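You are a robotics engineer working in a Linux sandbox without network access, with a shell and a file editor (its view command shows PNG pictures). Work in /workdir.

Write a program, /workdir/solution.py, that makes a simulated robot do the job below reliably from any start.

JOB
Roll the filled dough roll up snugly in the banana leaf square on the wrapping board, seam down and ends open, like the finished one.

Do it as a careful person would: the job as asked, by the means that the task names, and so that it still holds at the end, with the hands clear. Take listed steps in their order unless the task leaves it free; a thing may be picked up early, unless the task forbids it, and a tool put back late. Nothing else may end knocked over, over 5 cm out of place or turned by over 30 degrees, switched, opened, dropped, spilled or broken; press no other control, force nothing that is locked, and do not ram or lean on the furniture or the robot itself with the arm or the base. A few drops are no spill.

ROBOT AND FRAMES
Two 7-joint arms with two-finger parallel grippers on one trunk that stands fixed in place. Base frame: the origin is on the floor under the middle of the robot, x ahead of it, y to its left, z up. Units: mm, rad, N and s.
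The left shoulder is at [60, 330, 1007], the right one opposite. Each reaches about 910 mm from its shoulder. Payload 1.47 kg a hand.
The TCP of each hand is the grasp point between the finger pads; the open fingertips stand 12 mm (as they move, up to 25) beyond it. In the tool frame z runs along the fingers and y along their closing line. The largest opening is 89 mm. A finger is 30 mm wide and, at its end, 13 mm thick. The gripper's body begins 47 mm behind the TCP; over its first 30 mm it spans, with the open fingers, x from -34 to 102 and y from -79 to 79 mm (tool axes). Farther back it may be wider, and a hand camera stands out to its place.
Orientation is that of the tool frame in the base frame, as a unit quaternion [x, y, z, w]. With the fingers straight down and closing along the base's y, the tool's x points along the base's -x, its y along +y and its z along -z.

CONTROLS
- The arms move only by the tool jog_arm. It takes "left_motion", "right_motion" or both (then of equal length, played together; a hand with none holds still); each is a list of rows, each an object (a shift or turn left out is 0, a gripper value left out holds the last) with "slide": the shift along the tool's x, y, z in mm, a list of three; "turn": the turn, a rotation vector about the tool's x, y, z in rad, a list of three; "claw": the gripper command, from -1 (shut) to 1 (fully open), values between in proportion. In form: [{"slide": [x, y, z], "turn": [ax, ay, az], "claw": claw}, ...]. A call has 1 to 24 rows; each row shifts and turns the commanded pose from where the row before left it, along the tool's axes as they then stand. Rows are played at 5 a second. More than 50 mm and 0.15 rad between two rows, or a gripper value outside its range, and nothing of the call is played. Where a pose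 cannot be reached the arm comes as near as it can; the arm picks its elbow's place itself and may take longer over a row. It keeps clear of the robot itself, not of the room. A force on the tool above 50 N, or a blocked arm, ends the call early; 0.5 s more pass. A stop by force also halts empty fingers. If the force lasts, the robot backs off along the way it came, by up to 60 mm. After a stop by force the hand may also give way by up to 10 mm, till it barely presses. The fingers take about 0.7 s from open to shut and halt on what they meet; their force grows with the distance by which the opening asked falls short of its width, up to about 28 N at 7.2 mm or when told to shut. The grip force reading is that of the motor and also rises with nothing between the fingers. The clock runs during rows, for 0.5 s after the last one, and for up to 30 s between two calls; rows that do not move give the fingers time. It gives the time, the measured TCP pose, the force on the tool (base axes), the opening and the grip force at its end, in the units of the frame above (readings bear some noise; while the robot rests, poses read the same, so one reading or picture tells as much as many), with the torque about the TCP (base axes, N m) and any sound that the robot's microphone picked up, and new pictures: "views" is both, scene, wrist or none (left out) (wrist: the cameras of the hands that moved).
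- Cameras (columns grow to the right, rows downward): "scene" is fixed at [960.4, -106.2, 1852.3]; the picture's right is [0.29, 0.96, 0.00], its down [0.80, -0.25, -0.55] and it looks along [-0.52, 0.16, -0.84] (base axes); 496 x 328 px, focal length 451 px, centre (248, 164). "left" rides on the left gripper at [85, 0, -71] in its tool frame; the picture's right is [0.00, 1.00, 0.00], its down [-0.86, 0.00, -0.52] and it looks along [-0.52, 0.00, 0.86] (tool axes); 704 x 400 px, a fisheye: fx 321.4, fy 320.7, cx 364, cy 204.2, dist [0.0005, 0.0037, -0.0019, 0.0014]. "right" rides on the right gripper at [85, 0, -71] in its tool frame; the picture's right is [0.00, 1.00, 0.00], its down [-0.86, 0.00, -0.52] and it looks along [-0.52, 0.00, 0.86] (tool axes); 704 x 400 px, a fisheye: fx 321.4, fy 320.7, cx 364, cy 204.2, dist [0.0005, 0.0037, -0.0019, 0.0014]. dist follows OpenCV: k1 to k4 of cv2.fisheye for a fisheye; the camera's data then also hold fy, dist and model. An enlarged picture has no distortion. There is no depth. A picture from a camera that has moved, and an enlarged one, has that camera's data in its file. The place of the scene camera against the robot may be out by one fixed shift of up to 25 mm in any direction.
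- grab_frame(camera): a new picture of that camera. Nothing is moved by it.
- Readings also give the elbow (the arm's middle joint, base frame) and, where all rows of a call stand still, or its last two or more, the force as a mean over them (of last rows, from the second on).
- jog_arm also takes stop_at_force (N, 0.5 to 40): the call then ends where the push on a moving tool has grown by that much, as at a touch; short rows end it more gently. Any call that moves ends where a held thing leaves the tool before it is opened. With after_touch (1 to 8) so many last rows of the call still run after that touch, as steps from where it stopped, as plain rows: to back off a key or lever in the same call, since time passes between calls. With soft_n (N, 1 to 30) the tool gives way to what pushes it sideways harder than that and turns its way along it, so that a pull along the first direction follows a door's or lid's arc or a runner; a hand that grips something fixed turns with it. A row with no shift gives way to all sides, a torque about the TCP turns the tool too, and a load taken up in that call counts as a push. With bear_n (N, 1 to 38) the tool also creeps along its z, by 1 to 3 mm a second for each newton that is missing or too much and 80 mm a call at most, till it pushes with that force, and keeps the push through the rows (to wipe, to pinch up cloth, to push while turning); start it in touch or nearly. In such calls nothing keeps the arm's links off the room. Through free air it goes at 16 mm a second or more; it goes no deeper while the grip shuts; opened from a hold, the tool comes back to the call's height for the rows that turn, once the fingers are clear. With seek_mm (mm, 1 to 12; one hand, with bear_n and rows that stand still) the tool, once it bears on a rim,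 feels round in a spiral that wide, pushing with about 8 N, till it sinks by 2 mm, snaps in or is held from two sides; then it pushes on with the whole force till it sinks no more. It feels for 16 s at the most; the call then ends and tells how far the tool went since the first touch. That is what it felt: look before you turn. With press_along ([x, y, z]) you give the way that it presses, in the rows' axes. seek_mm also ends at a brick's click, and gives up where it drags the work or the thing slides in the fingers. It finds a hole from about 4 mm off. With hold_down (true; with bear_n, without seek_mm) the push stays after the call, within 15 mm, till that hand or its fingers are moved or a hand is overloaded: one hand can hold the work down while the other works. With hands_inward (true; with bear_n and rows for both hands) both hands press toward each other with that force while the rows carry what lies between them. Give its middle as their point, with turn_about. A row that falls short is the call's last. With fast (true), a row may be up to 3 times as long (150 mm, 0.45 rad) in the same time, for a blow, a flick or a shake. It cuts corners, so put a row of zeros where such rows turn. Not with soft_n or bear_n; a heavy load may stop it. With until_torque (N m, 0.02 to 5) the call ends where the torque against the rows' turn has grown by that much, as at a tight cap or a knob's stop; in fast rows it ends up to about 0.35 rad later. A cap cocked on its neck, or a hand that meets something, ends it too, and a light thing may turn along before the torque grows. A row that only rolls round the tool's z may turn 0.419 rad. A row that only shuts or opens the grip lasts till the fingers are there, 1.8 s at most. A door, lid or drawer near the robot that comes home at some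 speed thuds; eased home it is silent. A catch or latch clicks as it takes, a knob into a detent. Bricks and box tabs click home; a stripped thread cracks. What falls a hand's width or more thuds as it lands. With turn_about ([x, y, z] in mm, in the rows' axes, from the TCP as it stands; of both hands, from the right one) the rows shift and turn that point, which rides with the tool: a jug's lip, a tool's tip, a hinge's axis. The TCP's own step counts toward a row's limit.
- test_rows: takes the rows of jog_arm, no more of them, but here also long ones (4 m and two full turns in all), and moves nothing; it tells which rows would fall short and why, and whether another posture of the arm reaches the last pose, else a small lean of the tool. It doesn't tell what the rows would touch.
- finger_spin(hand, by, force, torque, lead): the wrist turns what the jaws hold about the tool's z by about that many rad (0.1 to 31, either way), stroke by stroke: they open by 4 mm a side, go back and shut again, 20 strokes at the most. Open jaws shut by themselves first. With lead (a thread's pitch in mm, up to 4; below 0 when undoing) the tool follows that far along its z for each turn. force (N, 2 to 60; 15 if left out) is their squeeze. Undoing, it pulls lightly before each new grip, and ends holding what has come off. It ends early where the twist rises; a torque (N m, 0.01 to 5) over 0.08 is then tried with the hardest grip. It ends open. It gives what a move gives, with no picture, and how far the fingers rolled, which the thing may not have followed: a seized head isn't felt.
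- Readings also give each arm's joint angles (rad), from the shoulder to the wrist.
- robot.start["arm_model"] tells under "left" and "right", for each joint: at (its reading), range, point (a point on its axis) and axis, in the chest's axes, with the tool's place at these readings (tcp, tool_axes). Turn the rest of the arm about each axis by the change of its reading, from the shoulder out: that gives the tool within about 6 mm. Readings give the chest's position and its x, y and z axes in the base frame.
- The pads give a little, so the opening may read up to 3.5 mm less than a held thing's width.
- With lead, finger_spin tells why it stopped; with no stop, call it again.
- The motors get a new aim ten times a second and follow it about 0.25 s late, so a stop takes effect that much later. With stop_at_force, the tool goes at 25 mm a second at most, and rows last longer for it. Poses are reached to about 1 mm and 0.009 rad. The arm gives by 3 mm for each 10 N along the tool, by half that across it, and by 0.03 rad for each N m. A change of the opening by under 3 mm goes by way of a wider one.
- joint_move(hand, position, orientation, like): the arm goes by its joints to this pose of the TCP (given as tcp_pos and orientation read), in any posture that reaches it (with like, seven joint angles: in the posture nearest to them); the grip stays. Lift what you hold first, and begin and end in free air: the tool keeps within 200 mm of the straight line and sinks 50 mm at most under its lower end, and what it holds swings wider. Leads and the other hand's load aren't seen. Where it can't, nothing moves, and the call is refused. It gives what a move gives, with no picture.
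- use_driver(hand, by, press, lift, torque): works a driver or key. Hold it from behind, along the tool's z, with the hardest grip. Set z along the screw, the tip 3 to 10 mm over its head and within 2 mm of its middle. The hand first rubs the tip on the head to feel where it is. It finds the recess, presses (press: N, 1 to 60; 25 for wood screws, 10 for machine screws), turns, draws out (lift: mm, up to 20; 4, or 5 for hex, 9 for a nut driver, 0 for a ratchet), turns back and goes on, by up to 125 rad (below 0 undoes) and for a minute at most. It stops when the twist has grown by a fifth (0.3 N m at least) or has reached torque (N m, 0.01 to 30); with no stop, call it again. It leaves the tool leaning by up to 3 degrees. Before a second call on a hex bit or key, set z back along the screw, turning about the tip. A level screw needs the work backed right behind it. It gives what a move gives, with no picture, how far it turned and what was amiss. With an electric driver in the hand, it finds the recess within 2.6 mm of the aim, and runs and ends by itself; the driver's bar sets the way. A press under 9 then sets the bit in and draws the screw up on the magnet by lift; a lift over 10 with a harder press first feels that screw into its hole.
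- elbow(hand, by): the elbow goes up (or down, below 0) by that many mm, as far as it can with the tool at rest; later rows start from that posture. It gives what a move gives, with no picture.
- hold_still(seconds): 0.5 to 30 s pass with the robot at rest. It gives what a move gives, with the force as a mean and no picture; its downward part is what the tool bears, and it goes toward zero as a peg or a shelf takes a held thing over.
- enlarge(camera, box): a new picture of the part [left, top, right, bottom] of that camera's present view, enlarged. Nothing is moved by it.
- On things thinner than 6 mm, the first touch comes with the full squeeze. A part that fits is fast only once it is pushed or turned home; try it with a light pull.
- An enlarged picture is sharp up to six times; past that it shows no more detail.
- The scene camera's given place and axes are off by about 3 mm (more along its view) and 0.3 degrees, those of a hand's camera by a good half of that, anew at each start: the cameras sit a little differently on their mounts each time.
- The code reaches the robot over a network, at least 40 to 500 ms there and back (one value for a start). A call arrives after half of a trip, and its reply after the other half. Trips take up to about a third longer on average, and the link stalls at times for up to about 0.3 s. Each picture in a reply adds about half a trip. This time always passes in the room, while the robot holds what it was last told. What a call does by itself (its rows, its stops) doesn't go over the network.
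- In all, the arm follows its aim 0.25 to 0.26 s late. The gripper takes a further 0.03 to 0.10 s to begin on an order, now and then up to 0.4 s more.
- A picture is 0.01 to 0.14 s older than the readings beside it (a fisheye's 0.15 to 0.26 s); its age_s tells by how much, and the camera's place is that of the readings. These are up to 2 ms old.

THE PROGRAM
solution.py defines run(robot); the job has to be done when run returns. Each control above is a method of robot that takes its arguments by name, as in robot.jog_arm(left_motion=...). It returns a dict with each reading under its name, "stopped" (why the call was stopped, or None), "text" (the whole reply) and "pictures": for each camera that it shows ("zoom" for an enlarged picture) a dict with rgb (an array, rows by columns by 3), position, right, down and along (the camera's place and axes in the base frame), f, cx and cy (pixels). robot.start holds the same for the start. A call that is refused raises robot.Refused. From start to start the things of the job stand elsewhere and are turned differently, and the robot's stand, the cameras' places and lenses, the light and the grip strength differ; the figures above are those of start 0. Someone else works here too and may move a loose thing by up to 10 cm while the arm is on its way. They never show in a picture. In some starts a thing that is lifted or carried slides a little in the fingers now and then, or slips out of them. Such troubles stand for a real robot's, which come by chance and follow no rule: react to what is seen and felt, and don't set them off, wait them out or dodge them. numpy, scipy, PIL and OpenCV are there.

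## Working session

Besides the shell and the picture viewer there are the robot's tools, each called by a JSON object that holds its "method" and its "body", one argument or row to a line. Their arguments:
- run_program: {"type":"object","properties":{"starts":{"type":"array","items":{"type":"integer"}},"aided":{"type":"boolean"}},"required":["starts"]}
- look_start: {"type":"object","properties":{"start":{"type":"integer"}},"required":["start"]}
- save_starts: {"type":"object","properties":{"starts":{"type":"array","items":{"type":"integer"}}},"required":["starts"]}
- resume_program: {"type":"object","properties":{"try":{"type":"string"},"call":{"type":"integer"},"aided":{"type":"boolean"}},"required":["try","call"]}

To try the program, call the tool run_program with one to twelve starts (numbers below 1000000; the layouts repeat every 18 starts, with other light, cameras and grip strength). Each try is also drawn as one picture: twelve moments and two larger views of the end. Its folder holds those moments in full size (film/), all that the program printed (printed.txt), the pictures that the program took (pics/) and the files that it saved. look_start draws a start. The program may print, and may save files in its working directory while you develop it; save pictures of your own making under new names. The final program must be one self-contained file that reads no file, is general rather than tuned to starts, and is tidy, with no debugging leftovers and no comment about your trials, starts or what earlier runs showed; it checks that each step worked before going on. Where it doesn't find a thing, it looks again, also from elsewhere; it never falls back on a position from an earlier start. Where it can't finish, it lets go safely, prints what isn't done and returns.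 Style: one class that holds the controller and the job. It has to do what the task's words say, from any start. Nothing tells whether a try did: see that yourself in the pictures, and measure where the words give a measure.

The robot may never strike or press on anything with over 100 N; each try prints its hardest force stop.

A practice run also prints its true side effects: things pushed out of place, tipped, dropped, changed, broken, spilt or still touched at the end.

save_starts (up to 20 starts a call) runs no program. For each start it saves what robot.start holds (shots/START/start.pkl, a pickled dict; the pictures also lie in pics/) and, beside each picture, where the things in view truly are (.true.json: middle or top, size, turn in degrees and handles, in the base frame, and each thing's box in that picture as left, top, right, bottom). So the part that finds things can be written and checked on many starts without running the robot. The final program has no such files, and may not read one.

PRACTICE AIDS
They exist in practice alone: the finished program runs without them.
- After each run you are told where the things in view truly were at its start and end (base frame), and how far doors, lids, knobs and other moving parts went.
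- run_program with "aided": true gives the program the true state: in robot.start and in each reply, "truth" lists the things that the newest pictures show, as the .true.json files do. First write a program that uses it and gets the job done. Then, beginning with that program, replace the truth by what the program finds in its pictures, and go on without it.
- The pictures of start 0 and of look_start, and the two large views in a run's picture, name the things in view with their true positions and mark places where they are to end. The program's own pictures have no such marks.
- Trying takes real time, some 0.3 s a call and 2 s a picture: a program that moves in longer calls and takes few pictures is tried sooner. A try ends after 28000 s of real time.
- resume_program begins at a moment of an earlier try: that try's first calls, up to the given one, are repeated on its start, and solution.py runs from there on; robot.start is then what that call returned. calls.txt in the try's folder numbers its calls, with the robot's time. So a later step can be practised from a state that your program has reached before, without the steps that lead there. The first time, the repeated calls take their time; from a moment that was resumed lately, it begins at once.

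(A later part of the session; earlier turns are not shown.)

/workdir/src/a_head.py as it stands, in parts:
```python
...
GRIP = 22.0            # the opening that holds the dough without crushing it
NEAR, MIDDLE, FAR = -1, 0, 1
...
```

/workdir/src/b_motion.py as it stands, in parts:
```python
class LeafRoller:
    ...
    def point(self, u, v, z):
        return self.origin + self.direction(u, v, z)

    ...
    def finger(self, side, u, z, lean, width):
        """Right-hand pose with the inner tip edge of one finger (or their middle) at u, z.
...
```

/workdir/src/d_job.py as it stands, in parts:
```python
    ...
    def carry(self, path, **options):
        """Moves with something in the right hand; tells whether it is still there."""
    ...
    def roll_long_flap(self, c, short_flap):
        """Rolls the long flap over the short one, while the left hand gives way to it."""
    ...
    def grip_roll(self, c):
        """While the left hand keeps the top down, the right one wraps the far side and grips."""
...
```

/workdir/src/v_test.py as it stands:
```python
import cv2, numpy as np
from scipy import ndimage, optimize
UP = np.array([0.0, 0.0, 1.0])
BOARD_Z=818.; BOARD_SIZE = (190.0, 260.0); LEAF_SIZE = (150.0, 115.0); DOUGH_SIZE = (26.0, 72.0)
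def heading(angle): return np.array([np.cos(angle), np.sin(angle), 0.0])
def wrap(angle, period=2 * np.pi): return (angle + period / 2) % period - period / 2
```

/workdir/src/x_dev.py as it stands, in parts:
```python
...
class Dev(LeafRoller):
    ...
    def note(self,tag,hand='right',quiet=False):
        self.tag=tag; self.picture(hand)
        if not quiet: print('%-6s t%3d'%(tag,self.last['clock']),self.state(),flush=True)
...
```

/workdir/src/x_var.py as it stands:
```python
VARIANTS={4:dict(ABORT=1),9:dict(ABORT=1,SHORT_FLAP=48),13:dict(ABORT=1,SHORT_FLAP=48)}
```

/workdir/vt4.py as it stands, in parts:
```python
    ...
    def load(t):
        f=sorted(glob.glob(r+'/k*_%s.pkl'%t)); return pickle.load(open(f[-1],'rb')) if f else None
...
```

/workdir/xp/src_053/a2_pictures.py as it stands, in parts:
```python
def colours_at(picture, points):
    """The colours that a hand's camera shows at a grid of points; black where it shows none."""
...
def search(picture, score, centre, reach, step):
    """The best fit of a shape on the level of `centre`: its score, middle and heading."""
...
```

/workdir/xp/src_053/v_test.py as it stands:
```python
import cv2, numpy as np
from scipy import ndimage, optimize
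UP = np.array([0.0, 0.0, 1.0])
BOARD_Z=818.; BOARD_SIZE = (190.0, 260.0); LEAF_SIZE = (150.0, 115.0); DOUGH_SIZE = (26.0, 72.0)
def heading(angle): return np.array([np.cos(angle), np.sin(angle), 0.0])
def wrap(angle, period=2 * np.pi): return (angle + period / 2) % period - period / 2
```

{"method": "run_program", "body": {
  "starts": [0,2,4,5,7,9,11,13,14,16],
  "aided": true
}}

```text
start 0: the program ran to its end; ended at 308 s after 174 calls; force stops 0; side effects: none; picture: runs/054_start0/film.png
truly, at the start (base frame, mm): banana leaf square middle [597.0, 21.0, 818.0]; filled dough roll middle [439.0, 258.0, 813.0], turned -118.0 degrees; blue saucer middle [428.0, 241.0, 808.0], turned 124.0 degrees; starch tub lid middle [658.0, 233.0, 897.0], turned 135.0 degrees; starch tub middle [658.0, 233.0, 850.0], turned 135.0 degrees; steel mixing bowl middle [580.0, 438.0, 845.0], turned 135.0 degrees; wrapping board middle [599.0, 23.0, 809.0], turned -45.0 degrees; bean tub lid middle [753.0, 350.0, 897.0], turned 135.0 degrees
truly, at the end (base frame, mm): banana leaf square middle [566.0, -12.0, 828.0]; filled dough roll middle [563.0, -15.0, 827.0], turned 132.0 degrees; finished leaf roll middle [746.0, -166.0, 815.0], turned -53.0 degrees; white saucer middle [746.0, -166.0, 808.0], turned 135.0 degrees; wrapping board middle [599.0, 23.0, 809.0], turned -45.0 degrees; steel mixing bowl middle [580.0, 438.0, 845.0], turned 135.0 degrees
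variant None
cal [-0.  -0.3  0. ]
survey edge [17.8 -4.5] -0.2 flap 53.7 v 0.1 skew 0.6 err 0.8 [-0.3 -0.9]
survey edge [18.1 -4.7] -0.1 flap 55.3 v 1.1 skew 0.4 err 0.7 [-0.5 -0. ]
survey edge [-18.5  -6.3] 1.7 flap 54.3 v 0.9 skew -0.3 err 2.0 [-0.4 -1.4]
survey edge [-19.4  -5.9] 0.1 flap 54.2 v 0.9 skew -0.0 err 1.8 [ 0.3 -1.4]
kept c 73.5 A 59.5 (-19 -59 -1) (87 -58 11) (-19 57 -1) (87 56 10) top 32 D [73.5 -0.9  9. ] y1 t5
let    t203 (60 -58 9) (126 -57 7) (59 56 6) (122 58 2) top 22 D [73.5 -0.9  9. ] y1 t4
roll t243 c 50.0 w 65 (15 -53 12) (61 -59 15) (25 58 8) (99 40 3) top 24 D [44.5 -1.5  9. ] y-3 t8
Beginning anew: the roll has come open.
Beginning anew: the leaf is not to be seen.
The dough is not rolled up in the leaf: the leaf is not to be seen.

start 2: the program ran to its end; ended at 292 s after 149 calls; force stops 0; side effects: none; picture: runs/054_start2/film.png
truly, at the start (base frame, mm): banana leaf square middle [638.0, -140.0, 818.0]; filled dough roll middle [450.0, 54.0, 813.0], turned -1.0 degrees; blue saucer middle [448.0, 83.0, 808.0], turned 145.0 degrees; wrapping board middle [640.0, -138.0, 809.0], turned -45.0 degrees; starch tub lid middle [728.0, 92.0, 897.0], turned 135.0 degrees; steel mixing bowl middle [651.0, 297.0, 845.0], turned 135.0 degrees
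truly, at the end (base frame, mm): banana leaf square middle [605.0, -174.0, 828.0]; filled dough roll middle [605.0, -174.0, 828.0], turned -41.0 degrees; wrapping board middle [653.0, -123.0, 809.0], turned -44.0 degrees; finished leaf roll middle [817.0, -308.0, 815.0], turned -53.0 degrees; white saucer middle [817.0, -308.0, 808.0], turned 135.0 degrees; blue saucer middle [448.0, 83.0, 808.0], turned 145.0 degrees
variant None
cal [-2.4 -0.  -0. ]
survey edge [16.6 -2.6] -0.1 flap 55.4 v 0.8 skew 0.5 err 0.3 [ 0.1 -1.4]
survey edge [-17.2  -2.1] 0.2 flap 54.9 v 1.0 skew 0.6 err 0.6 [ 0.8 -1.4]
kept c 70.9 A 58.2 (-22 -59 -2) (83 -60 7) (-20 56 -1) (88 55 8) top 32 D [70.9 -2.7  9. ] y0 t7
let    t178 (59 -60 10) (128 -58 25) (57 55 6) (123 55 4) top 30 D [72.3 -2.7  9. ] y0 t1
roll t222 c 39.0 w 58 (24 -59 12) (86 -43 11) (18 54 3) (55 55 13) top 25 D [45.4 -2.8 10. ] y4 t9
Beginning anew: the roll has come open.
Beginning anew: the leaf is not to be seen.
The dough is not rolled up in the leaf: the leaf is not to be seen.

start 4: the program ran to its end; ended at 212 s after 121 calls; force stops 0; side effects: none; picture: runs/054_start4/film.png
truly, at the start (base frame, mm): banana leaf square middle [636.0, -62.0, 818.0]; filled dough roll middle [520.0, 202.0, 808.0], turned 119.0 degrees; blue saucer middle [449.0, 140.0, 808.0], turned 139.0 degrees; wrapping board middle [638.0, -59.0, 809.0], turned -44.0 degrees; starch tub lid middle [728.0, 163.0, 897.0], turned 135.0 degrees; steel mixing bowl middle [651.0, 368.0, 845.0], turned 135.0 degrees
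truly, at the end (base frame, mm): banana leaf square middle [627.0, -70.0, 832.0]; wrapping board middle [638.0, -59.0, 809.0], turned -44.0 degrees; finished leaf roll middle [817.0, -237.0, 815.0], turned -53.0 degrees; white saucer middle [817.0, -237.0, 808.0], turned 135.0 degrees
variant {'ABORT': 1}
cal [ 1.   1.4 -0. ]
survey edge [18.7 -3.8] -0.4 flap 56.8 v 0.3 skew -0.2 err 1.2 [-0.3 -0.9]
survey edge [-19.2  -1. ] -0.9 flap 55.8 v 0.3 skew -0.2 err 2.1 [ 0.3 -1.1]
kept c 72.9 A 55.2 (-23 -59 -3) (85 -59 10) (-22 56 -3) (89 56 10) top 31 D [73.7 -1.5  9. ] y0 t2
let    t152 (59 -59 11) (124 -60 4) (58 55 10) (125 54 0) top 24 D [73.7 -1.5  9. ] y0 t0
Beginning anew: trial abort.
Beginning anew: the leaf is not to be seen.
The dough is not rolled up in the leaf: the leaf is not to be seen.

start 5: the program ran to its end; ended at 260 s after 124 calls; force stops 0; side effects: none; picture: runs/054_start5/film.png
truly, at the start (base frame, mm): banana leaf square middle [652.0, -128.0, 818.0]; filled dough roll middle [389.0, -14.0, 808.0], turned -65.0 degrees; blue saucer middle [470.0, 39.0, 808.0], turned 135.0 degrees; starch tub lid middle [728.0, 92.0, 897.0], turned 135.0 degrees; steel mixing bowl middle [651.0, 297.0, 845.0], turned 135.0 degrees; starch tub middle [728.0, 92.0, 850.0], turned 135.0 degrees
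truly, at the end (base frame, mm): banana leaf square middle [633.0, -162.0, 828.0]; filled dough roll middle [631.0, -161.0, 827.0], turned 141.0 degrees; blue saucer middle [464.0, 28.0, 808.0], turned 129.0 degrees; wrapping board middle [654.0, -125.0, 809.0], turned -38.0 degrees; starch tub lid middle [728.0, 92.0, 897.0], turned 135.0 degrees; starch tub middle [728.0, 92.0, 850.0], turned 135.0 degrees; finished leaf roll middle [817.0, -308.0, 815.0], turned -53.0 degrees; white saucer middle [817.0, -308.0, 808.0], turned 135.0 degrees; steel mixing bowl middle [651.0, 297.0, 845.0], turned 135.0 degrees; bean tub lid middle [824.0, 209.0, 897.0], turned 135.0 degrees; bean tub middle [824.0, 209.0, 850.0], turned 135.0 degrees
variant None
cal [ 0.4 -0.3 -0. ]
survey edge [18.1 -4.2] 0.0 flap 54.6 v -1.3 skew 0.9 err 0.6 [-0.1 -1.6]
survey edge [-17.1  -3.6] -0.1 flap 53.7 v -1.3 skew 1.0 err 1.9 [ 0.1 -2.1]
kept c 71.9 A 60.6 (-20 -60 -2) (87 -61 9) (-19 55 -1) (85 53 5) top 31 D [72.3 -1.4  9. ] y1 t6
let    t168 (59 -60 9) (123 -54 3) (52 54 8) (112 61 4) top 22 D [72.3 -1.4  9. ] y1 t5
roll t212 c 53.0 w 32 (37 -61 13) (70 -63 8) (35 53 11) (70 55 6) top 23 D [53.7 -2.1  9. ] y-1 t6
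roll t256 c 53.0 w 32 (36 -62 13) (69 -64 8) (35 53 12) (70 55 6) top 22 D [54.4 -2.8  9. ] y-1 t5
The roll lies closed on the board, seam down.

start 7: the program ran to its end; ended at 376 s after 230 calls; force stops 0; side effects: none; picture: runs/054_start7/film.png
truly, at the start (base frame, mm): banana leaf square middle [615.0, -92.0, 818.0]; filled dough roll middle [498.0, 108.0, 813.0], turned 114.0 degrees; blue saucer middle [455.0, 86.0, 808.0], turned 137.0 degrees; starch tub lid middle [693.0, 127.0, 897.0], turned 135.0 degrees; steel mixing bowl middle [615.0, 332.0, 845.0], turned 135.0 degrees; wrapping board middle [617.0, -90.0, 809.0], turned -42.0 degrees; starch tub middle [693.0, 127.0, 850.0], turned 135.0 degrees; bean tub lid middle [788.0, 244.0, 897.0], turned 135.0 degrees; bean tub middle [788.0, 244.0, 850.0], turned 135.0 degrees
truly, at the end (base frame, mm): banana leaf square middle [572.0, -138.0, 824.0]; filled dough roll middle [588.0, -120.0, 827.0], turned -42.0 degrees; wrapping board middle [617.0, -90.0, 809.0], turned -42.0 degrees; finished leaf roll middle [781.0, -272.0, 815.0], turned -53.0 degrees; white saucer middle [781.0, -272.0, 808.0], turned 135.0 degrees; blue saucer middle [455.0, 86.0, 808.0], turned 137.0 degrees
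variant None
cal [-0.5 -0.2  0. ]
nudged
   hold? False 21.8 0.0 stopped in row 5 (right hand): the held thing left the tool; t 49.8
The dough is not in the hand; looking for it again.
nudged
   hold? False 21.9 0.0 stopped in row 5 (right hand): the held thing left the tool; t 78.5
The dough is not in the hand; looking for it again.
survey edge [16.9 -2.6] -0.1 flap 55.0 v 2.7 skew 0.3 err -0.1 [ 0.9 -1.2]
survey edge [-20.   -1.9] -0.8 flap 53.9 v 2.8 skew 0.4 err 0.1 [ 0.9 -1.5]
kept c 73.8 A 55.2 (-21 -60 -2) (86 -58 10) (-23 55 -2) (88 57 4) top 32 D [73.9 -2.2  9. ] y0 t2
let    t202 (60 -59 10) (129 -58 0) (58 56 10) (128 57 4) top 19 D [73.9 -2.2  9. ] y0 t1
roll t237 c 27.0 w 79 (-26 -60 -18) (66 -58 11) (-28 54 -18) (67 56 10) top 22 D [53.4 -1.7  9. ] y0 t13
Beginning anew: the roll has come open.
Beginning anew: the leaf and the board are not to be seen.
The dough is not rolled up in the leaf: the dough is not to be seen.

start 9: the program ran to its end; ended at 234 s after 130 calls; force stops 0; side effects: none; picture: runs/054_start9/film.png
truly, at the start (base frame, mm): banana leaf square middle [615.0, -148.0, 818.0]; filled dough roll middle [461.0, 132.0, 813.0], turned 16.0 degrees; blue saucer middle [468.0, 86.0, 808.0], turned 129.0 degrees; starch tub lid middle [693.0, 57.0, 897.0], turned 135.0 degrees; steel mixing bowl middle [615.0, 262.0, 845.0], turned 135.0 degrees; wrapping board middle [617.0, -146.0, 809.0], turned -47.0 degrees; starch tub middle [693.0, 57.0, 850.0], turned 135.0 degrees; bean tub lid middle [788.0, 173.0, 897.0], turned 135.0 degrees; bean tub middle [788.0, 173.0, 850.0], turned 135.0 degrees; soup spoon middle [760.0, 350.0, 809.0], turned 139.0 degrees
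truly, at the end (base frame, mm): banana leaf square middle [615.0, -139.0, 827.0]; wrapping board middle [617.0, -146.0, 809.0], turned -47.0 degrees; finished leaf roll middle [781.0, -343.0, 815.0], turned -53.0 degrees; white saucer middle [781.0, -343.0, 808.0], turned 135.0 degrees; starch tub lid middle [693.0, 57.0, 897.0], turned 135.0 degrees; blue saucer middle [468.0, 86.0, 808.0], turned 129.0 degrees; starch tub middle [693.0, 57.0, 850.0], turned 135.0 degrees
variant {'ABORT': 1, 'SHORT_FLAP': 48}
cal [-0.6  0.2  0. ]
nudged
survey edge [17.3 -3.5] -0.3 flap 46.6 v 1.0 skew -0.1 err 0.3 [-0.2 -1.3]
survey edge [-18.8  -2.8] -0.2 flap 45.7 v 1.4 skew -0.1 err 1.0 [ 0.3 -0.5]
kept c 80.9 A 48.4 (-25 -54 -3) (92 -57 6) (-22 61 -3) (96 59 10) top 29 D [81.   0.3  9. ] y1 t7
let    t174 (67 -55 9) (145 -48 2) (61 59 7) (137 67 7) top 21 D [81.   0.3  9. ] y1 t6
Beginning anew: trial abort.
Beginning anew: the leaf is not to be seen.
The dough is not rolled up in the leaf: the leaf is not to be seen.

start 11: the program ran to its end; ended at 224 s after 125 calls; force stops 0; side effects: none; picture: runs/054_start11/film.png
truly, at the start (base frame, mm): banana leaf square middle [629.0, -87.0, 818.0]; filled dough roll middle [487.0, 124.0, 813.0], turned -126.0 degrees; blue saucer middle [479.0, 155.0, 808.0], turned 153.0 degrees; starch tub lid middle [693.0, 127.0, 897.0], turned 135.0 degrees; steel mixing bowl middle [615.0, 332.0, 845.0], turned 135.0 degrees; starch tub middle [693.0, 127.0, 850.0], turned 135.0 degrees; bean tub lid middle [788.0, 244.0, 897.0], turned 135.0 degrees; wrapping board middle [631.0, -85.0, 809.0], turned -44.0 degrees; bean tub middle [788.0, 244.0, 850.0], turned 135.0 degrees
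truly, at the end (base frame, mm): banana leaf square middle [606.0, -119.0, 828.0]; filled dough roll middle [602.0, -117.0, 827.0], turned 134.0 degrees; blue saucer middle [479.0, 155.0, 808.0], turned 153.0 degrees; wrapping board middle [631.0, -85.0, 809.0], turned -44.0 degrees; starch tub lid middle [693.0, 127.0, 897.0], turned 135.0 degrees; starch tub middle [693.0, 127.0, 850.0], turned 135.0 degrees; finished leaf roll middle [781.0, -272.0, 815.0], turned -53.0 degrees; white saucer middle [781.0, -272.0, 808.0], turned 135.0 degrees; steel mixing bowl middle [615.0, 332.0, 845.0], turned 135.0 degrees; bean tub lid middle [788.0, 244.0, 897.0], turned 135.0 degrees; bean tub middle [788.0, 244.0, 850.0], turned 135.0 degrees
variant None
cal [-2.5  0.2  0. ]
survey edge [17.4 -3.9] -0.1 flap 54.2 v -2.0 skew 0.4 err 0.5 [-0.6 -0.5]
survey edge [-18.4  -4.6] 0.4 flap 53.3 v -2.3 skew 0.4 err 1.3 [-0.5 -0.3]
kept c 71.1 A 60.4 (-17 -64 -1) (86 -60 8) (-22 50 -2) (85 55 9) top 29 D [70.1  0.7  9. ] y1 t1
let    t146 (57 -61 11) (118 -63 7) (54 54 14) (119 53 0) top 22 D [70.8  0.   9. ] y1 t4
roll t181 c 53.0 w 33 (31 -61 9) (70 -66 6) (36 53 10) (69 52 11) top 23 D [54.5 -2.   9. ] y-1 t3
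roll t222 c 52.5 w 35 (30 -60 8) (70 -64 5) (34 54 10) (69 53 11) top 22 D [53.1 -0.5  9. ] y-1 t3
The roll lies closed on the board, seam down.

start 13: the program ran to its end; ended at 245 s after 130 calls; force stops 0; side effects: none; picture: runs/054_start13/film.png
truly, at the start (base frame, mm): banana leaf square middle [607.0, -158.0, 818.0]; filled dough roll middle [445.0, 24.0, 813.0], turned 174.0 degrees; blue saucer middle [440.0, 69.0, 808.0], turned 112.0 degrees; starch tub lid middle [693.0, 57.0, 897.0], turned 135.0 degrees; steel mixing bowl middle [615.0, 262.0, 845.0], turned 135.0 degrees; starch tub middle [693.0, 57.0, 850.0], turned 135.0 degrees; wrapping board middle [609.0, -156.0, 809.0], turned -51.0 degrees
truly, at the end (base frame, mm): banana leaf square middle [613.0, -152.0, 827.0]; filled dough roll middle [599.0, -163.0, 827.0], turned 135.0 degrees; wrapping board middle [609.0, -156.0, 809.0], turned -51.0 degrees; finished leaf roll middle [781.0, -343.0, 815.0], turned -53.0 degrees; white saucer middle [781.0, -343.0, 808.0], turned 135.0 degrees; blue saucer middle [440.0, 69.0, 808.0], turned 112.0 degrees; starch tub lid middle [693.0, 57.0, 897.0], turned 135.0 degrees; starch tub middle [693.0, 57.0, 850.0], turned 135.0 degrees
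variant {'ABORT': 1, 'SHORT_FLAP': 48}
cal [-0.8  0.2  0. ]
nudged
survey edge [16.6 -3. ] -0.1 flap 48.7 v 1.3 skew -0.1 err 0.2 [ 0.3 -1.4]
survey edge [-19.6  -3.7] 0.3 flap 47.6 v 0.7 skew -0.0 err 0.9 [-0.1 -1.5]
kept c 82.5 A 48.6 (-20 -57 -1) (93 -59 10) (-19 58 -1) (94 56 9) top 31 D [80.3 -0.9  9. ] y1 t9
let    t180 (70 -60 9) (146 -58 0) (66 56 7) (144 57 0) top 18 D [83.8  0.2  9. ] y6 t5
Beginning anew: trial abort.
Beginning anew: the leaf is not to be seen.
The dough is not rolled up in the leaf: the leaf is not to be seen.

start 14: the program ran to its end; ended at 406 s after 210 calls; force stops 0; side effects: none; picture: runs/054_start14/film.png
truly, at the start (base frame, mm): banana leaf square middle [666.0, -33.0, 818.0]; filled dough roll middle [390.0, 218.0, 808.0], turned -123.0 degrees; blue saucer middle [441.0, 132.0, 808.0], turned 121.0 degrees; steel mixing bowl middle [651.0, 368.0, 845.0], turned 135.0 degrees; starch tub lid middle [728.0, 163.0, 897.0], turned 135.0 degrees; starch tub middle [728.0, 163.0, 850.0], turned 135.0 degrees
truly, at the end (base frame, mm): banana leaf square middle [613.0, -77.0, 821.0]; filled dough roll middle [632.0, -60.0, 827.0], turned 129.0 degrees; wrapping board middle [669.0, -31.0, 809.0], turned -52.0 degrees; blue saucer middle [446.0, 142.0, 808.0], turned 133.0 degrees; starch tub lid middle [728.0, 163.0, 897.0], turned 135.0 degrees; starch tub middle [728.0, 163.0, 850.0], turned 135.0 degrees; finished leaf roll middle [817.0, -237.0, 815.0], turned -53.0 degrees; white saucer middle [817.0, -237.0, 808.0], turned 135.0 degrees
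variant None
cal [-1.   0.8 -0. ]
   hold? False 21.9 0.1 stopped in row 9 (right hand): the held thing left the tool; t 52.8
The dough is not in the hand; looking for it again.
survey edge [19.6 -6. ] -0.9 flap 51.7 v 58.3 skew -5.4 err 0.6 [-0.7 -2.3]
survey edge [19.2 -6.6] -0.7 flap 56.4 v -0.6 skew 0.0 err 0.5 [ 0.1 -0.6]
survey edge [-18.4  -5.5] 0.1 flap 55.3 v -0.7 skew -0.1 err 2.3 [-0.2 -1.6]
kept c 72.5 A 59.4 (-21 -59 -2) (87 -62 10) (-18 56 -2) (88 53 10) top 32 D [73.1 -1.3  9. ] y1 t10
let    t193 (58 -61 8) (130 -62 0) (56 54 12) (131 54 5) top 19 D [76.7 -1.6  9. ] y2 t6
roll t235 c 24.5 w 82 (-34 -58 -18) (67 -62 5) (-30 57 -18) (66 54 13) top 23 D [51.7 -1.   9. ] y1 t3
Beginning anew: the roll has come open.
Beginning anew: the leaf and the board are not to be seen.
The dough is not rolled up in the leaf: the leaf and the board are not to be seen.

start 16: the program ran to its end; ended at 278 s after 138 calls; force stops 0; side effects: none; picture: runs/054_start16/film.png
truly, at the start (base frame, mm): banana leaf square middle [567.0, -65.0, 818.0]; filled dough roll middle [495.0, 193.0, 813.0], turned -121.0 degrees; blue saucer middle [460.0, 205.0, 808.0], turned 133.0 degrees; starch tub lid middle [658.0, 163.0, 897.0], turned 135.0 degrees; steel mixing bowl middle [580.0, 368.0, 845.0], turned 135.0 degrees; starch tub middle [658.0, 163.0, 850.0], turned 135.0 degrees; bean tub lid middle [753.0, 279.0, 897.0], turned 135.0 degrees; wrapping board middle [569.0, -63.0, 809.0], turned -47.0 degrees; bean tub middle [753.0, 279.0, 850.0], turned 135.0 degrees
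truly, at the end (base frame, mm): banana leaf square middle [537.0, -90.0, 827.0]; filled dough roll middle [536.0, -90.0, 827.0], turned 133.0 degrees; blue saucer middle [460.0, 204.0, 808.0], turned 133.0 degrees; wrapping board middle [569.0, -62.0, 809.0], turned -47.0 degrees; starch tub lid middle [658.0, 163.0, 897.0], turned 135.0 degrees; starch tub middle [658.0, 163.0, 850.0], turned 135.0 degrees; finished leaf roll middle [746.0, -237.0, 815.0], turned -53.0 degrees; white saucer middle [746.0, -237.0, 808.0], turned 135.0 degrees; steel mixing bowl middle [580.0, 368.0, 845.0], turned 135.0 degrees; bean tub lid middle [753.0, 279.0, 897.0], turned 135.0 degrees; bean tub middle [753.0, 279.0, 850.0], turned 135.0 degrees
variant None
cal [-0.1 -0.8  0. ]
   hold? False 22.0 0.1 stopped in row 7 (right hand): the held thing left the tool; t 51.2
The dough is not in the hand; looking for it again.
survey edge [15.3 -0.3] -0.3 flap 66.0 v 16.9 skew -3.2 err -0.2 [-0.1 -0.1]
survey edge [15.7 -0.1] -0.4 flap 54.9 v -0.6 skew 0.9 err -0.0 [-0.2 -1.1]
survey edge [-19.1   0.4] 1.1 flap 54.3 v -0.1 skew 1.2 err -0.3 [ 0.1 -1. ]
kept c 72.9 A 53.4 (-25 -56 -2) (83 -59 9) (-21 59 -2) (85 56 10) top 30 D [69.1 -0.7  9. ] y0 t8
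let    t189 (62 -58 13) (130 -55 0) (55 56 11) (124 61 0) top 21 D [73.4 -0.6  9. ] y4 t8
roll t231 c 51.0 w 31 (34 -58 7) (67 -59 9) (37 57 9) (70 56 10) top 22 D [51.4 -0.6  9. ] y0 t4
roll t275 c 51.0 w 31 (34 -58 6) (67 -58 9) (36 58 9) (70 56 10) top 22 D [52.1  0.1  9. ] y0 t4
The roll lies closed on the board, seam down.
```

```bash
cd /workdir; cat > tw.py <<'E'
import glob,pickle,sys
from PIL import Image,ImageDraw
runs=sorted(sum([glob.glob('/workdir/runs/'+p) for p in sys.argv[1].split(',')],[])); tags=sys.argv[2].split(','); w=min(300,1600//len(tags)); h=int(w*.62)
N=Image.new('RGB',(w*len(tags),h*len(runs)))
for y,r in enumerate(runs):
    for x,t in enumerate(tags):
        n=-1
        if ':' in t: t,n=t.split(':'); n=int(n)
        f=sorted(glob.glob(r+'/k*_%s*.pkl'%t[1:] if t[0]=='k' else '%s/s*_%s.png'%(r,t)))
        try: f=f[n]
        except IndexError: continue
        if t[0]=='k': i=Image.fromarray(pickle.load(open(f,'rb'))['pic']['rgb']).crop((130,20,600,310) if t=='kleft' else (130,60,600,350))
        else: i=Image.open(f).convert('RGB'); i=i.crop((0,int(i.height*.18),i.width,int(i.height*.8)))
        i=i.resize((w,h),Image.LANCZOS); ImageDraw.Draw(i).text((3,3),f.split('runs/')[1][:-4],fill=(255,0,255)); N.paste(i,(x*w,y*h))
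N.save('/workdir/m.png')
E
python3 tw.py '054*' koverh:0,klet:0,kleft:0,ksee_roll:0,roll:0,ksurvey
```

```text
(no output)
```

View /workdir/m.png

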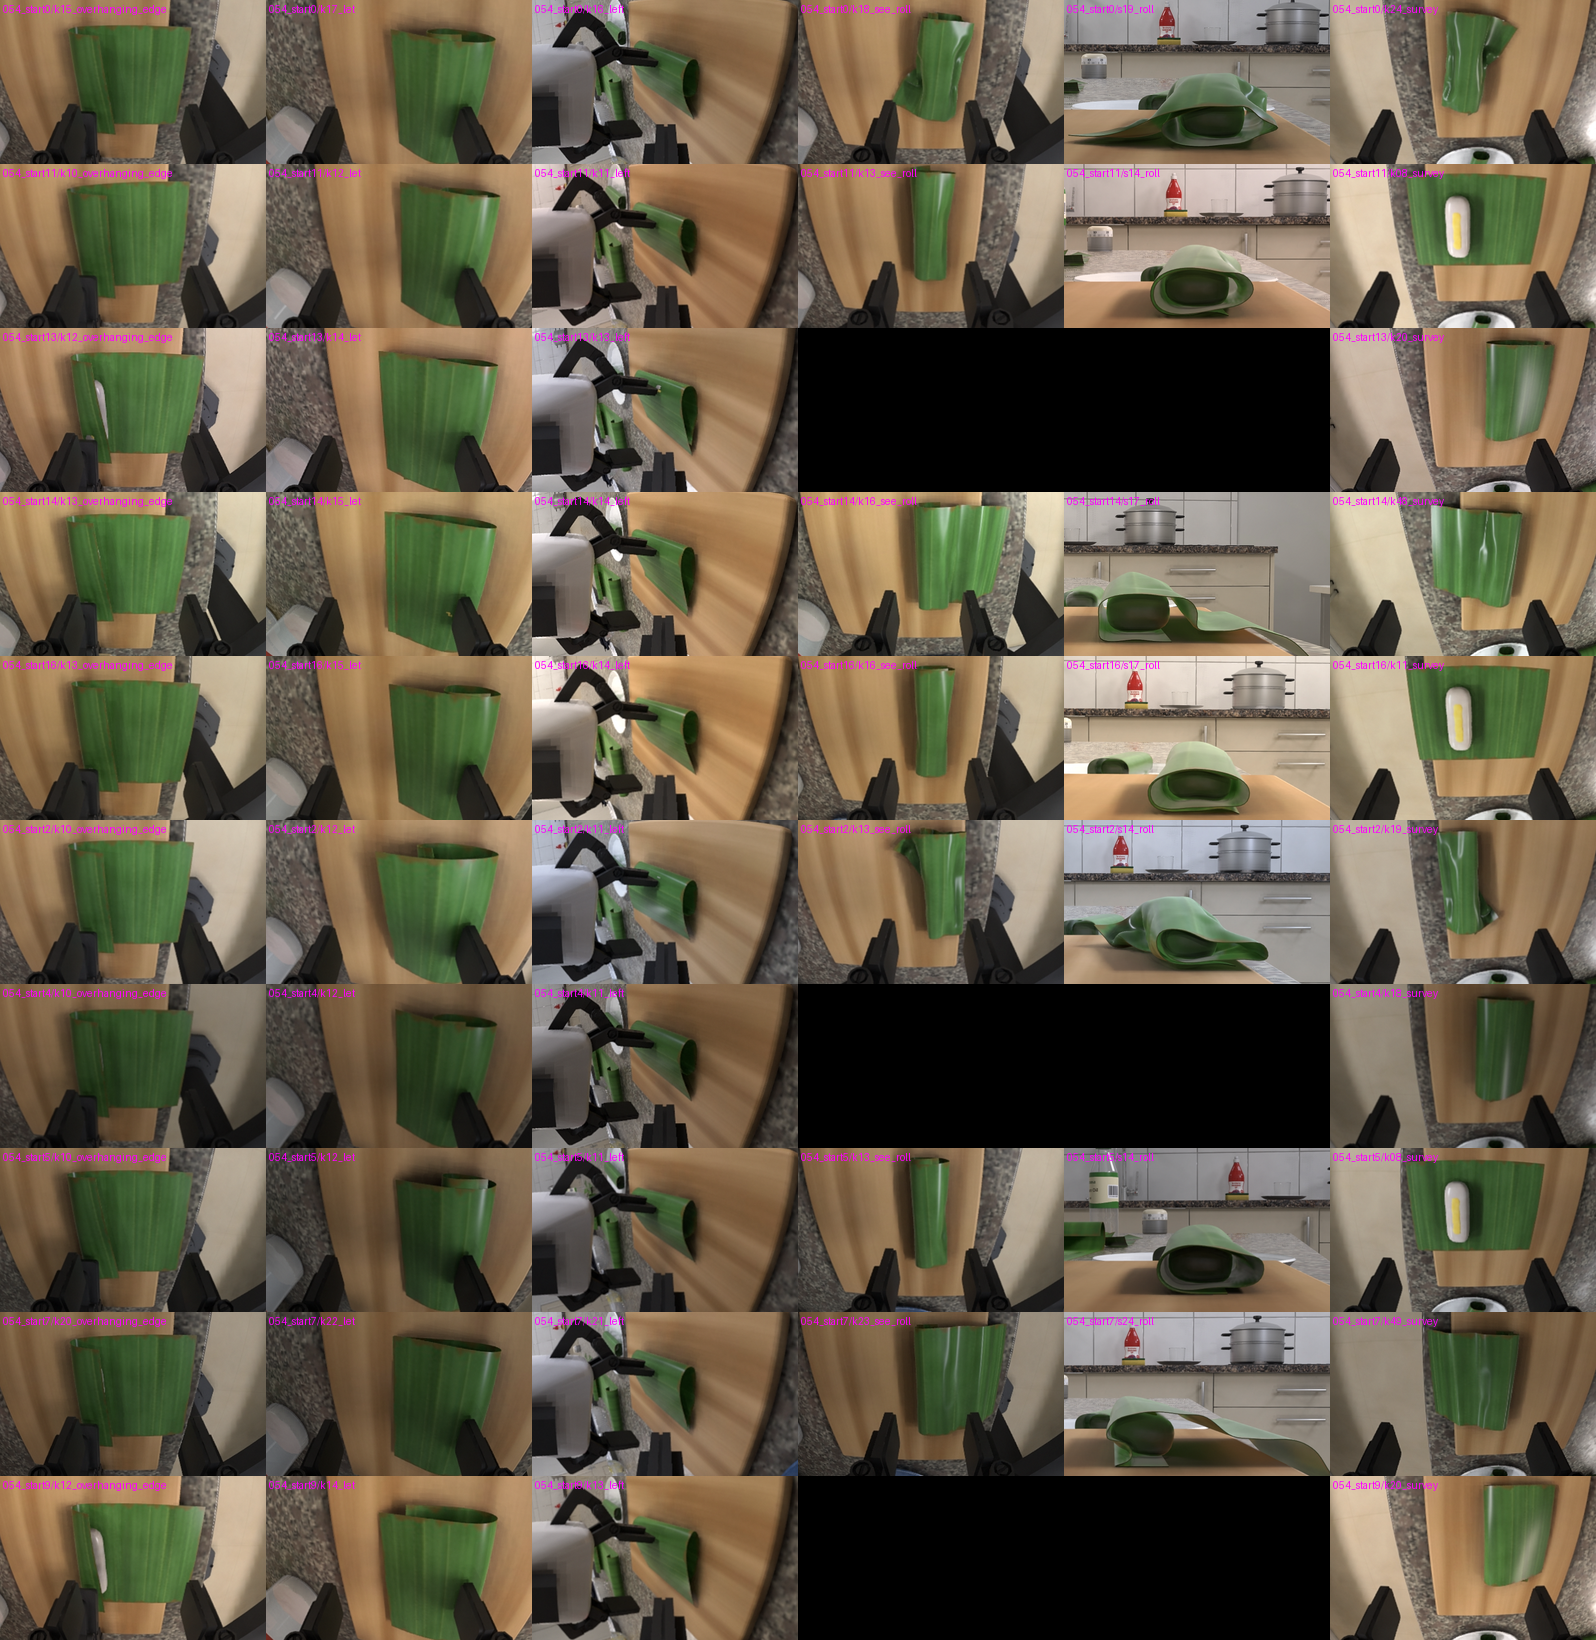

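```bash
cd /workdir; python3 - <<'E'
import pickle,glob,numpy as np,cv2
from PIL import Image,ImageDraw
exec(open('src/v_test.py').read()+open('src/a2_pictures.py').read())
rs=sorted(glob.glob('runs/054*')); N=Image.new('RGB',(1600,900))
for n,r in enumerate(rs):
    d=pickle.load(open(glob.glob(r+'/k*_left.pkl')[0],'rb')); e=heading(d['yaw']); f=heading(d['yaw']+np.pi/2)
    us=np.arange(50,-30,-.2)*1.0; zs=np.arange(40,-20,-.2)
    P=d['origin']+57*f+(d['c']+10+us)[None,:,None]*e+zs[:,None,None]*UP
    im=colours_at(d['pic'],P); im=np.clip(255*(im/255*1.3)**.7,0,255).astype('u1'); i=Image.fromarray(im); ImageDraw.Draw(i).text((3,3),r[5:],fill=(255,0,255)); N.paste(i,(n%4*400,n//4*300))
N.save('m.png')
E
```

```text
(no output)
```

View /workdir/m.png

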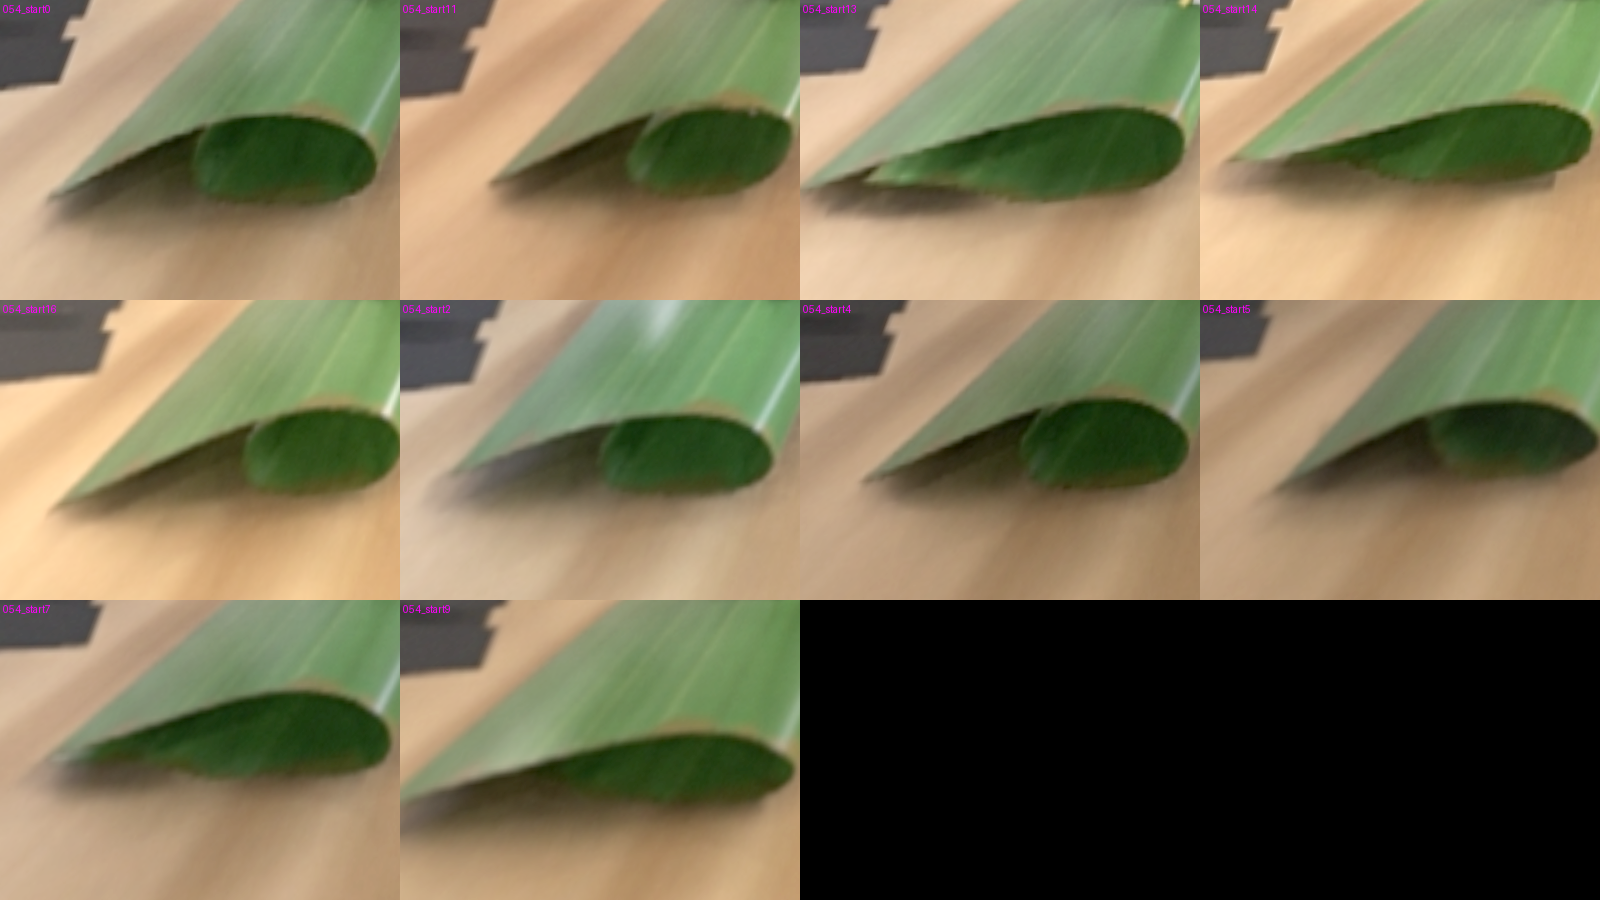

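```bash
cd /workdir; python3 - <<'E'
import pickle,glob,numpy as np,cv2
from PIL import Image,ImageDraw
rs=['052_start1','052_start10','052_start12','053_start17','053_start3','053_start12','053_start7','053_start1']; N=Image.new('RGB',(1600,1040))
for n,r in enumerate(rs):
  for k,t in enumerate(('over','let')):
    d=pickle.load(open(glob.glob('runs/'+r+'/k*_%s.pkl'%t)[0],'rb'))
    im=d['pic']['rgb'][60:320,200:600]; im=np.clip(255*(im/255*1.3)**.7,0,255).astype('u1'); i=Image.fromarray(im); ImageDraw.Draw(i).text((3,3),r+t,fill=(255,0,255)); N.paste(i,(n%4*400,(n//4*2+k)*260))
N.save('m.png')
E
```

```text
(no output)
```

View /workdir/m.png

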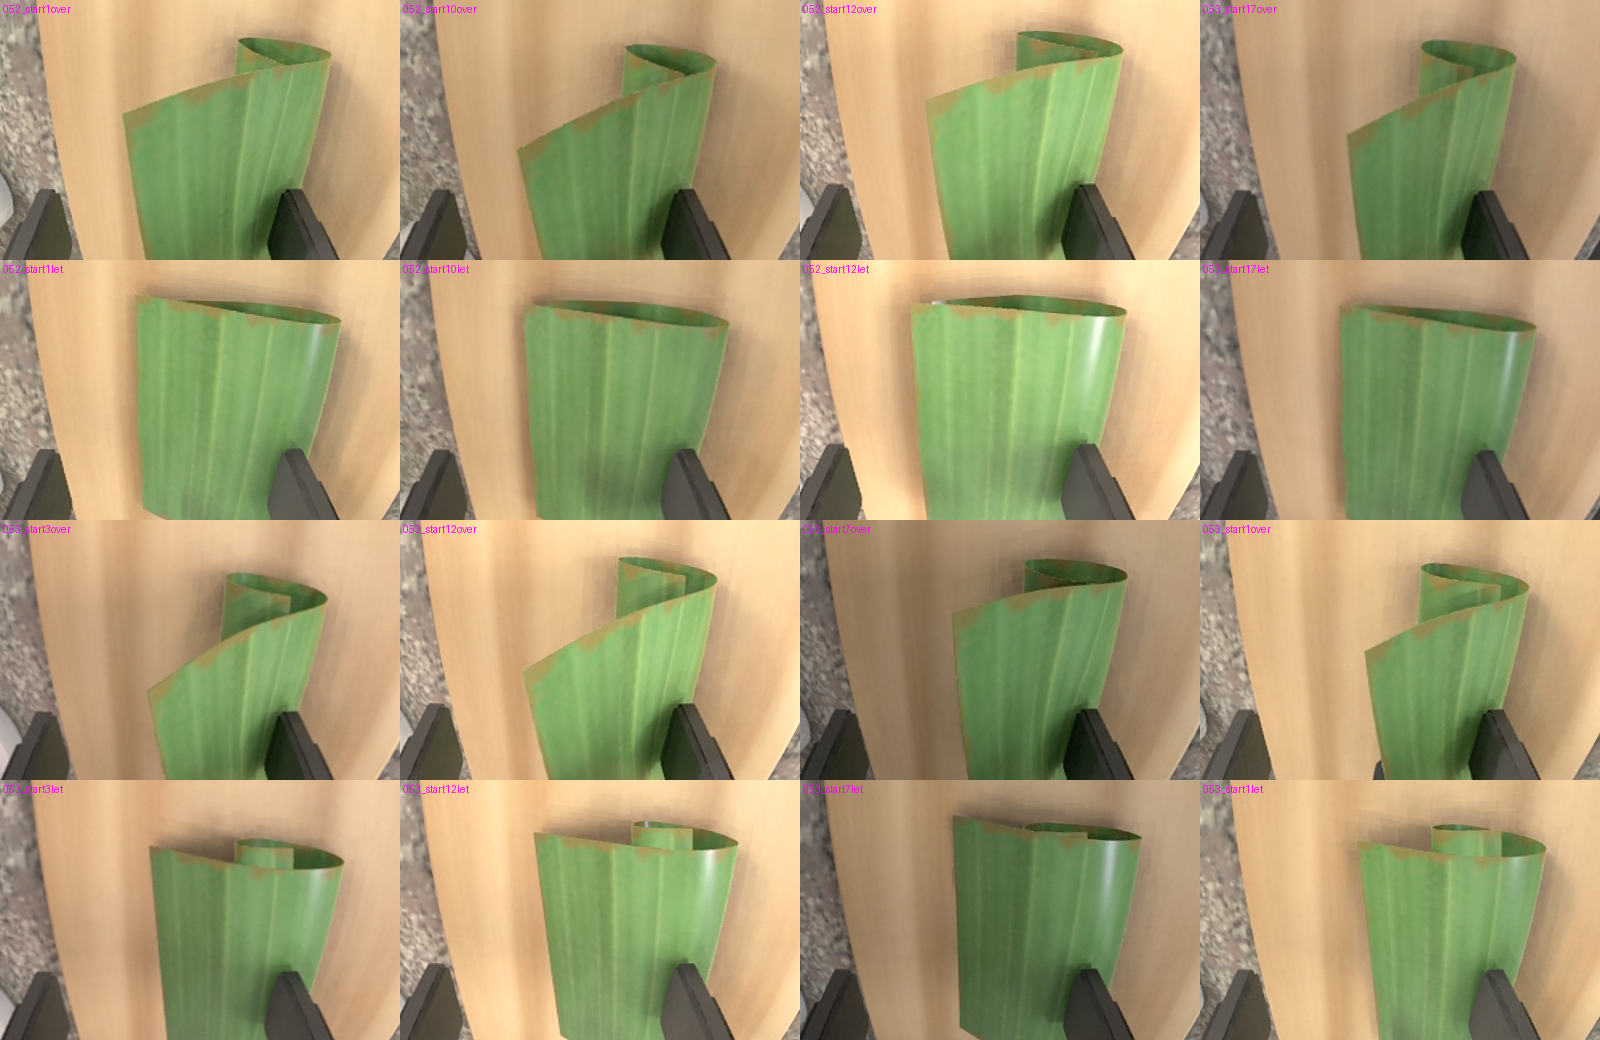

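```bash
cd /workdir; cat > res.py <<'E'
"""res.py run tag [run tag ...] -> src/x_res.py, prints call numbers"""
import sys,glob,pickle,numpy as np,re
R={}
a=sys.argv[1:]
for run,tag in zip(a[::2],a[1::2]):
    r='runs/'+run; f=sorted(glob.glob(r+'/k*_%s*.pkl'%tag))[0]; n=int(re.search(r'/k(\d+)',f).group(1))
    g=[l.split() for l in open(r+'/calls.txt') if 'grab_frame' in l][n]; d=pickle.load(open(f,'rb'))
    t=open(r+'/printed.txt').read(); c,A=map(float,re.search(r'kept c (\S+) A (\S+)',t).groups()); cal=[float(x) for x in re.search(r'cal \[(.*)\]',t).group(1).split()]
    R[tuple(d['tcp'][0].round(1).tolist())]=dict(origin=d['origin'].tolist(),yaw=float(d['yaw']),c=c,A=A,cal=cal,tag=tag,run=run); print(run,tag,'call',g[0],g[1])
open('src/x_res.py','w').write('RESUME=%r\n'%R+'''
def run(robot):
    r=RESUME[min(RESUME,key=lambda k:np.linalg.norm(np.array(k)-robot.start['right_tcp_pos']))]; globals().update(VARIANTS.get(r['run'],{}))
    d=Dev(robot); d.origin=np.array(r['origin']); d.yaw=r['yaw']; d.c=c=r['c']; d.camera_error=np.array(r['cal']); d.turned=True; d.spin=d.yaw-np.pi; d.left_at_work=True
    d.rest_axes=np.diag([-1.,1,-1]); d.rest_posture=[0.9,-0.4,-0.3,2.0,-0.1,1.5,-2.5]; d.leaf=(d.point(-20,0,0),d.yaw)
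    try: d.resume(r['tag'],c,r['A'])
    except Setback as e: print('SETBACK',e); d.note('fail')
''')
E
python3 res.py 054_start0 let 054_start2 let
cat > src/x_exp.py <<'E'
class Dev(Dev):
    def both(self,tag):
        self.note('L'+tag,'left',True); self.note('R'+tag)
    def resume(self,tag,c,A):
        if tag!='let': self.roll_long_flap(c,A)
        self.grip_roll(c+1); self.both('0')
        for n,(u,z,step) in enumerate(((c+1,45,25),(-50,45,25),(-48,24,25),(-28,13,6),(-12,10,6),(15,9,9))):
            self.carry([self.finger(MIDDLE,u,z,0,GRIP)],step=step,wait=0); self.both(str(n+1)); print(self.last['right_ft_force'])
E
cat > build.sh <<'E'
#!/bin/bash
cd /workdir; cat src/a_head.py src/a2_pictures.py src/b_motion.py src/c_vision.py src/d_job.py > solution.py
[ -n "$1" ] && cat src/x_dev.py src/x_var.py >> solution.py
[ "$1" = exp -o "$1" = res ] && cat src/x_exp.py >> solution.py
[ "$1" = res ] && cat src/x_res.py >> solution.py
python3 -c "import solution"
E
./build.sh res
```

```text
054_start0 let call 114 204.5
054_start2 let call 89 179.1
```

{"method": "resume_program", "body": {
  "try": "054_start0",
  "call": 114,
  "aided": true
}}

```text
start 0: the program ran to its end; ended at 235 s after 31 calls; force stops 0; side effects: leaf square is still touched; picture: runs/055_start0/film.png
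truly, at the start (base frame, mm): banana leaf square middle [597.0, 21.0, 818.0]; filled dough roll middle [439.0, 258.0, 813.0], turned -118.0 degrees; blue saucer middle [428.0, 241.0, 808.0], turned 124.0 degrees; starch tub lid middle [658.0, 233.0, 897.0], turned 135.0 degrees; starch tub middle [658.0, 233.0, 850.0], turned 135.0 degrees; steel mixing bowl middle [580.0, 438.0, 845.0], turned 135.0 degrees; wrapping board middle [599.0, 23.0, 809.0], turned -45.0 degrees; bean tub lid middle [753.0, 350.0, 897.0], turned 135.0 degrees
truly, at the end (base frame, mm): banana leaf square middle [544.0, -36.0, 830.0]; wrapping board middle [599.0, 23.0, 809.0], turned -45.0 degrees; blue saucer middle [428.0, 241.0, 808.0], turned 124.0 degrees; starch tub lid middle [658.0, 233.0, 897.0], turned 135.0 degrees; starch tub middle [658.0, 233.0, 850.0], turned 135.0 degrees; finished leaf roll middle [746.0, -166.0, 815.0], turned -53.0 degrees; white saucer middle [746.0, -166.0, 808.0], turned 135.0 degrees; steel mixing bowl middle [580.0, 438.0, 845.0], turned 135.0 degrees; bean tub lid middle [753.0, 350.0, 897.0], turned 135.0 degrees; bean tub middle [753.0, 350.0, 850.0], turned 135.0 degrees
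R0     t220 (56 -59 7) (110 -60 0) (57 56 9) (120 49 0) top 26 D [74.9  0.6  9. ] y0 t9
R1     t222 (58 -59 45) (103 -60 28) (58 56 46) (106 51 19) top 64 D [74.9  0.6 47. ] y0 t8
[0.2, 0.1, 0.1]
R2     t225 (-67 -58 44) (-22 -61 28) (-66 55 45) (-18 50 18) top 63 D [-50.3   0.2  46. ] y0 t9
[0.9, -0.1, 0.3]
R3     t227 (-66 -61 26) (-21 -63 9) (-64 54 27) (-17 49 0) top 45 D [-48.9  -1.2  28. ] y0 t8
[-0.5, 0.3, 0.5]
R4     t229 (-45 -59 11) (7 -59 0) (-45 56 13) (0 50 -10) top 30 D [-28.4   0.8  14. ] y0 t9
[-0.1, -0.7, 0.0]
R5     t231 (-33 -59 9) (34 -52 15) (-28 56 10) (1 55 15) top 26 D [-12.8   0.8  11. ] y0 t9
[-0.7, -0.2, 0.1]
R6     t233 (-8 -58 5) (61 -47 16) (-11 54 1) (27 56 15) top 27 D [14.1  0.7 13. ] y1 t9
[-0.3, -0.4, 0.4]
```

{"method": "resume_program", "body": {
  "try": "054_start2",
  "call": 89,
  "aided": true
}}

```text
start 2: the program ran to its end; ended at 214 s after 31 calls; force stops 0; side effects: leaf square is still touched; picture: runs/056_start2/film.png
truly, at the start (base frame, mm): banana leaf square middle [638.0, -140.0, 818.0]; filled dough roll middle [450.0, 54.0, 813.0], turned -1.0 degrees; blue saucer middle [448.0, 83.0, 808.0], turned 145.0 degrees; wrapping board middle [640.0, -138.0, 809.0], turned -45.0 degrees; starch tub lid middle [728.0, 92.0, 897.0], turned 135.0 degrees; steel mixing bowl middle [651.0, 297.0, 845.0], turned 135.0 degrees
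truly, at the end (base frame, mm): banana leaf square middle [582.0, -193.0, 829.0]; wrapping board middle [640.0, -138.0, 809.0], turned -45.0 degrees; blue saucer middle [448.0, 83.0, 808.0], turned 145.0 degrees; starch tub lid middle [728.0, 92.0, 897.0], turned 135.0 degrees; white saucer middle [817.0, -308.0, 808.0], turned 135.0 degrees; starch tub middle [728.0, 92.0, 850.0], turned 135.0 degrees; steel mixing bowl middle [651.0, 297.0, 845.0], turned 135.0 degrees; bean tub middle [824.0, 209.0, 850.0], turned 135.0 degrees
R0     t196 (58 -58 11) (108 -55 0) (52 57 4) (108 60 0) top 25 D [73.  -0.6  9. ] y-1 t9
R1     t199 (63 -61 61) (103 -54 26) (52 57 42) (100 60 26) top 63 D [70.9  0.1 47. ] y0 t9
[0.3, 0.5, 0.0]
R2     t202 (-57 -62 60) (-17 -55 26) (-68 56 41) (-20 59 25) top 63 D [-48.6   0.6  46. ] y0 t8
[-0.4, 0.7, 0.0]
R3     t204 (-58 -62 41) (-18 -54 6) (-69 57 21) (-20 60 5) top 43 D [-50.1   0.6  26. ] y0 t9
[0.5, -0.1, -1.0]
R4     t207 (-41 -57 16) (1 -54 -8) (-46 57 9) (1 60 -8) top 31 D [-27.4   0.6  14. ] y0 t8
[0.2, -0.4, 0.1]
R5     t209 (-22 -61 26) (1 -59 6) (-32 58 7) (3 61 9) top 29 D [-13.3   0.6  11. ] y0 t8
[0.3, 0.3, -0.1]
R6     t212 (-1 -57 12) (31 -59 12) (-6 57 7) (30 60 9) top 27 D [14.3 -0.  10. ] y0 t8
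[-0.5, 0.3, 0.6]
```

```bash
ls /workdir/runs | tail -3
```

```text
054_start9
055_start0
056_start2
```

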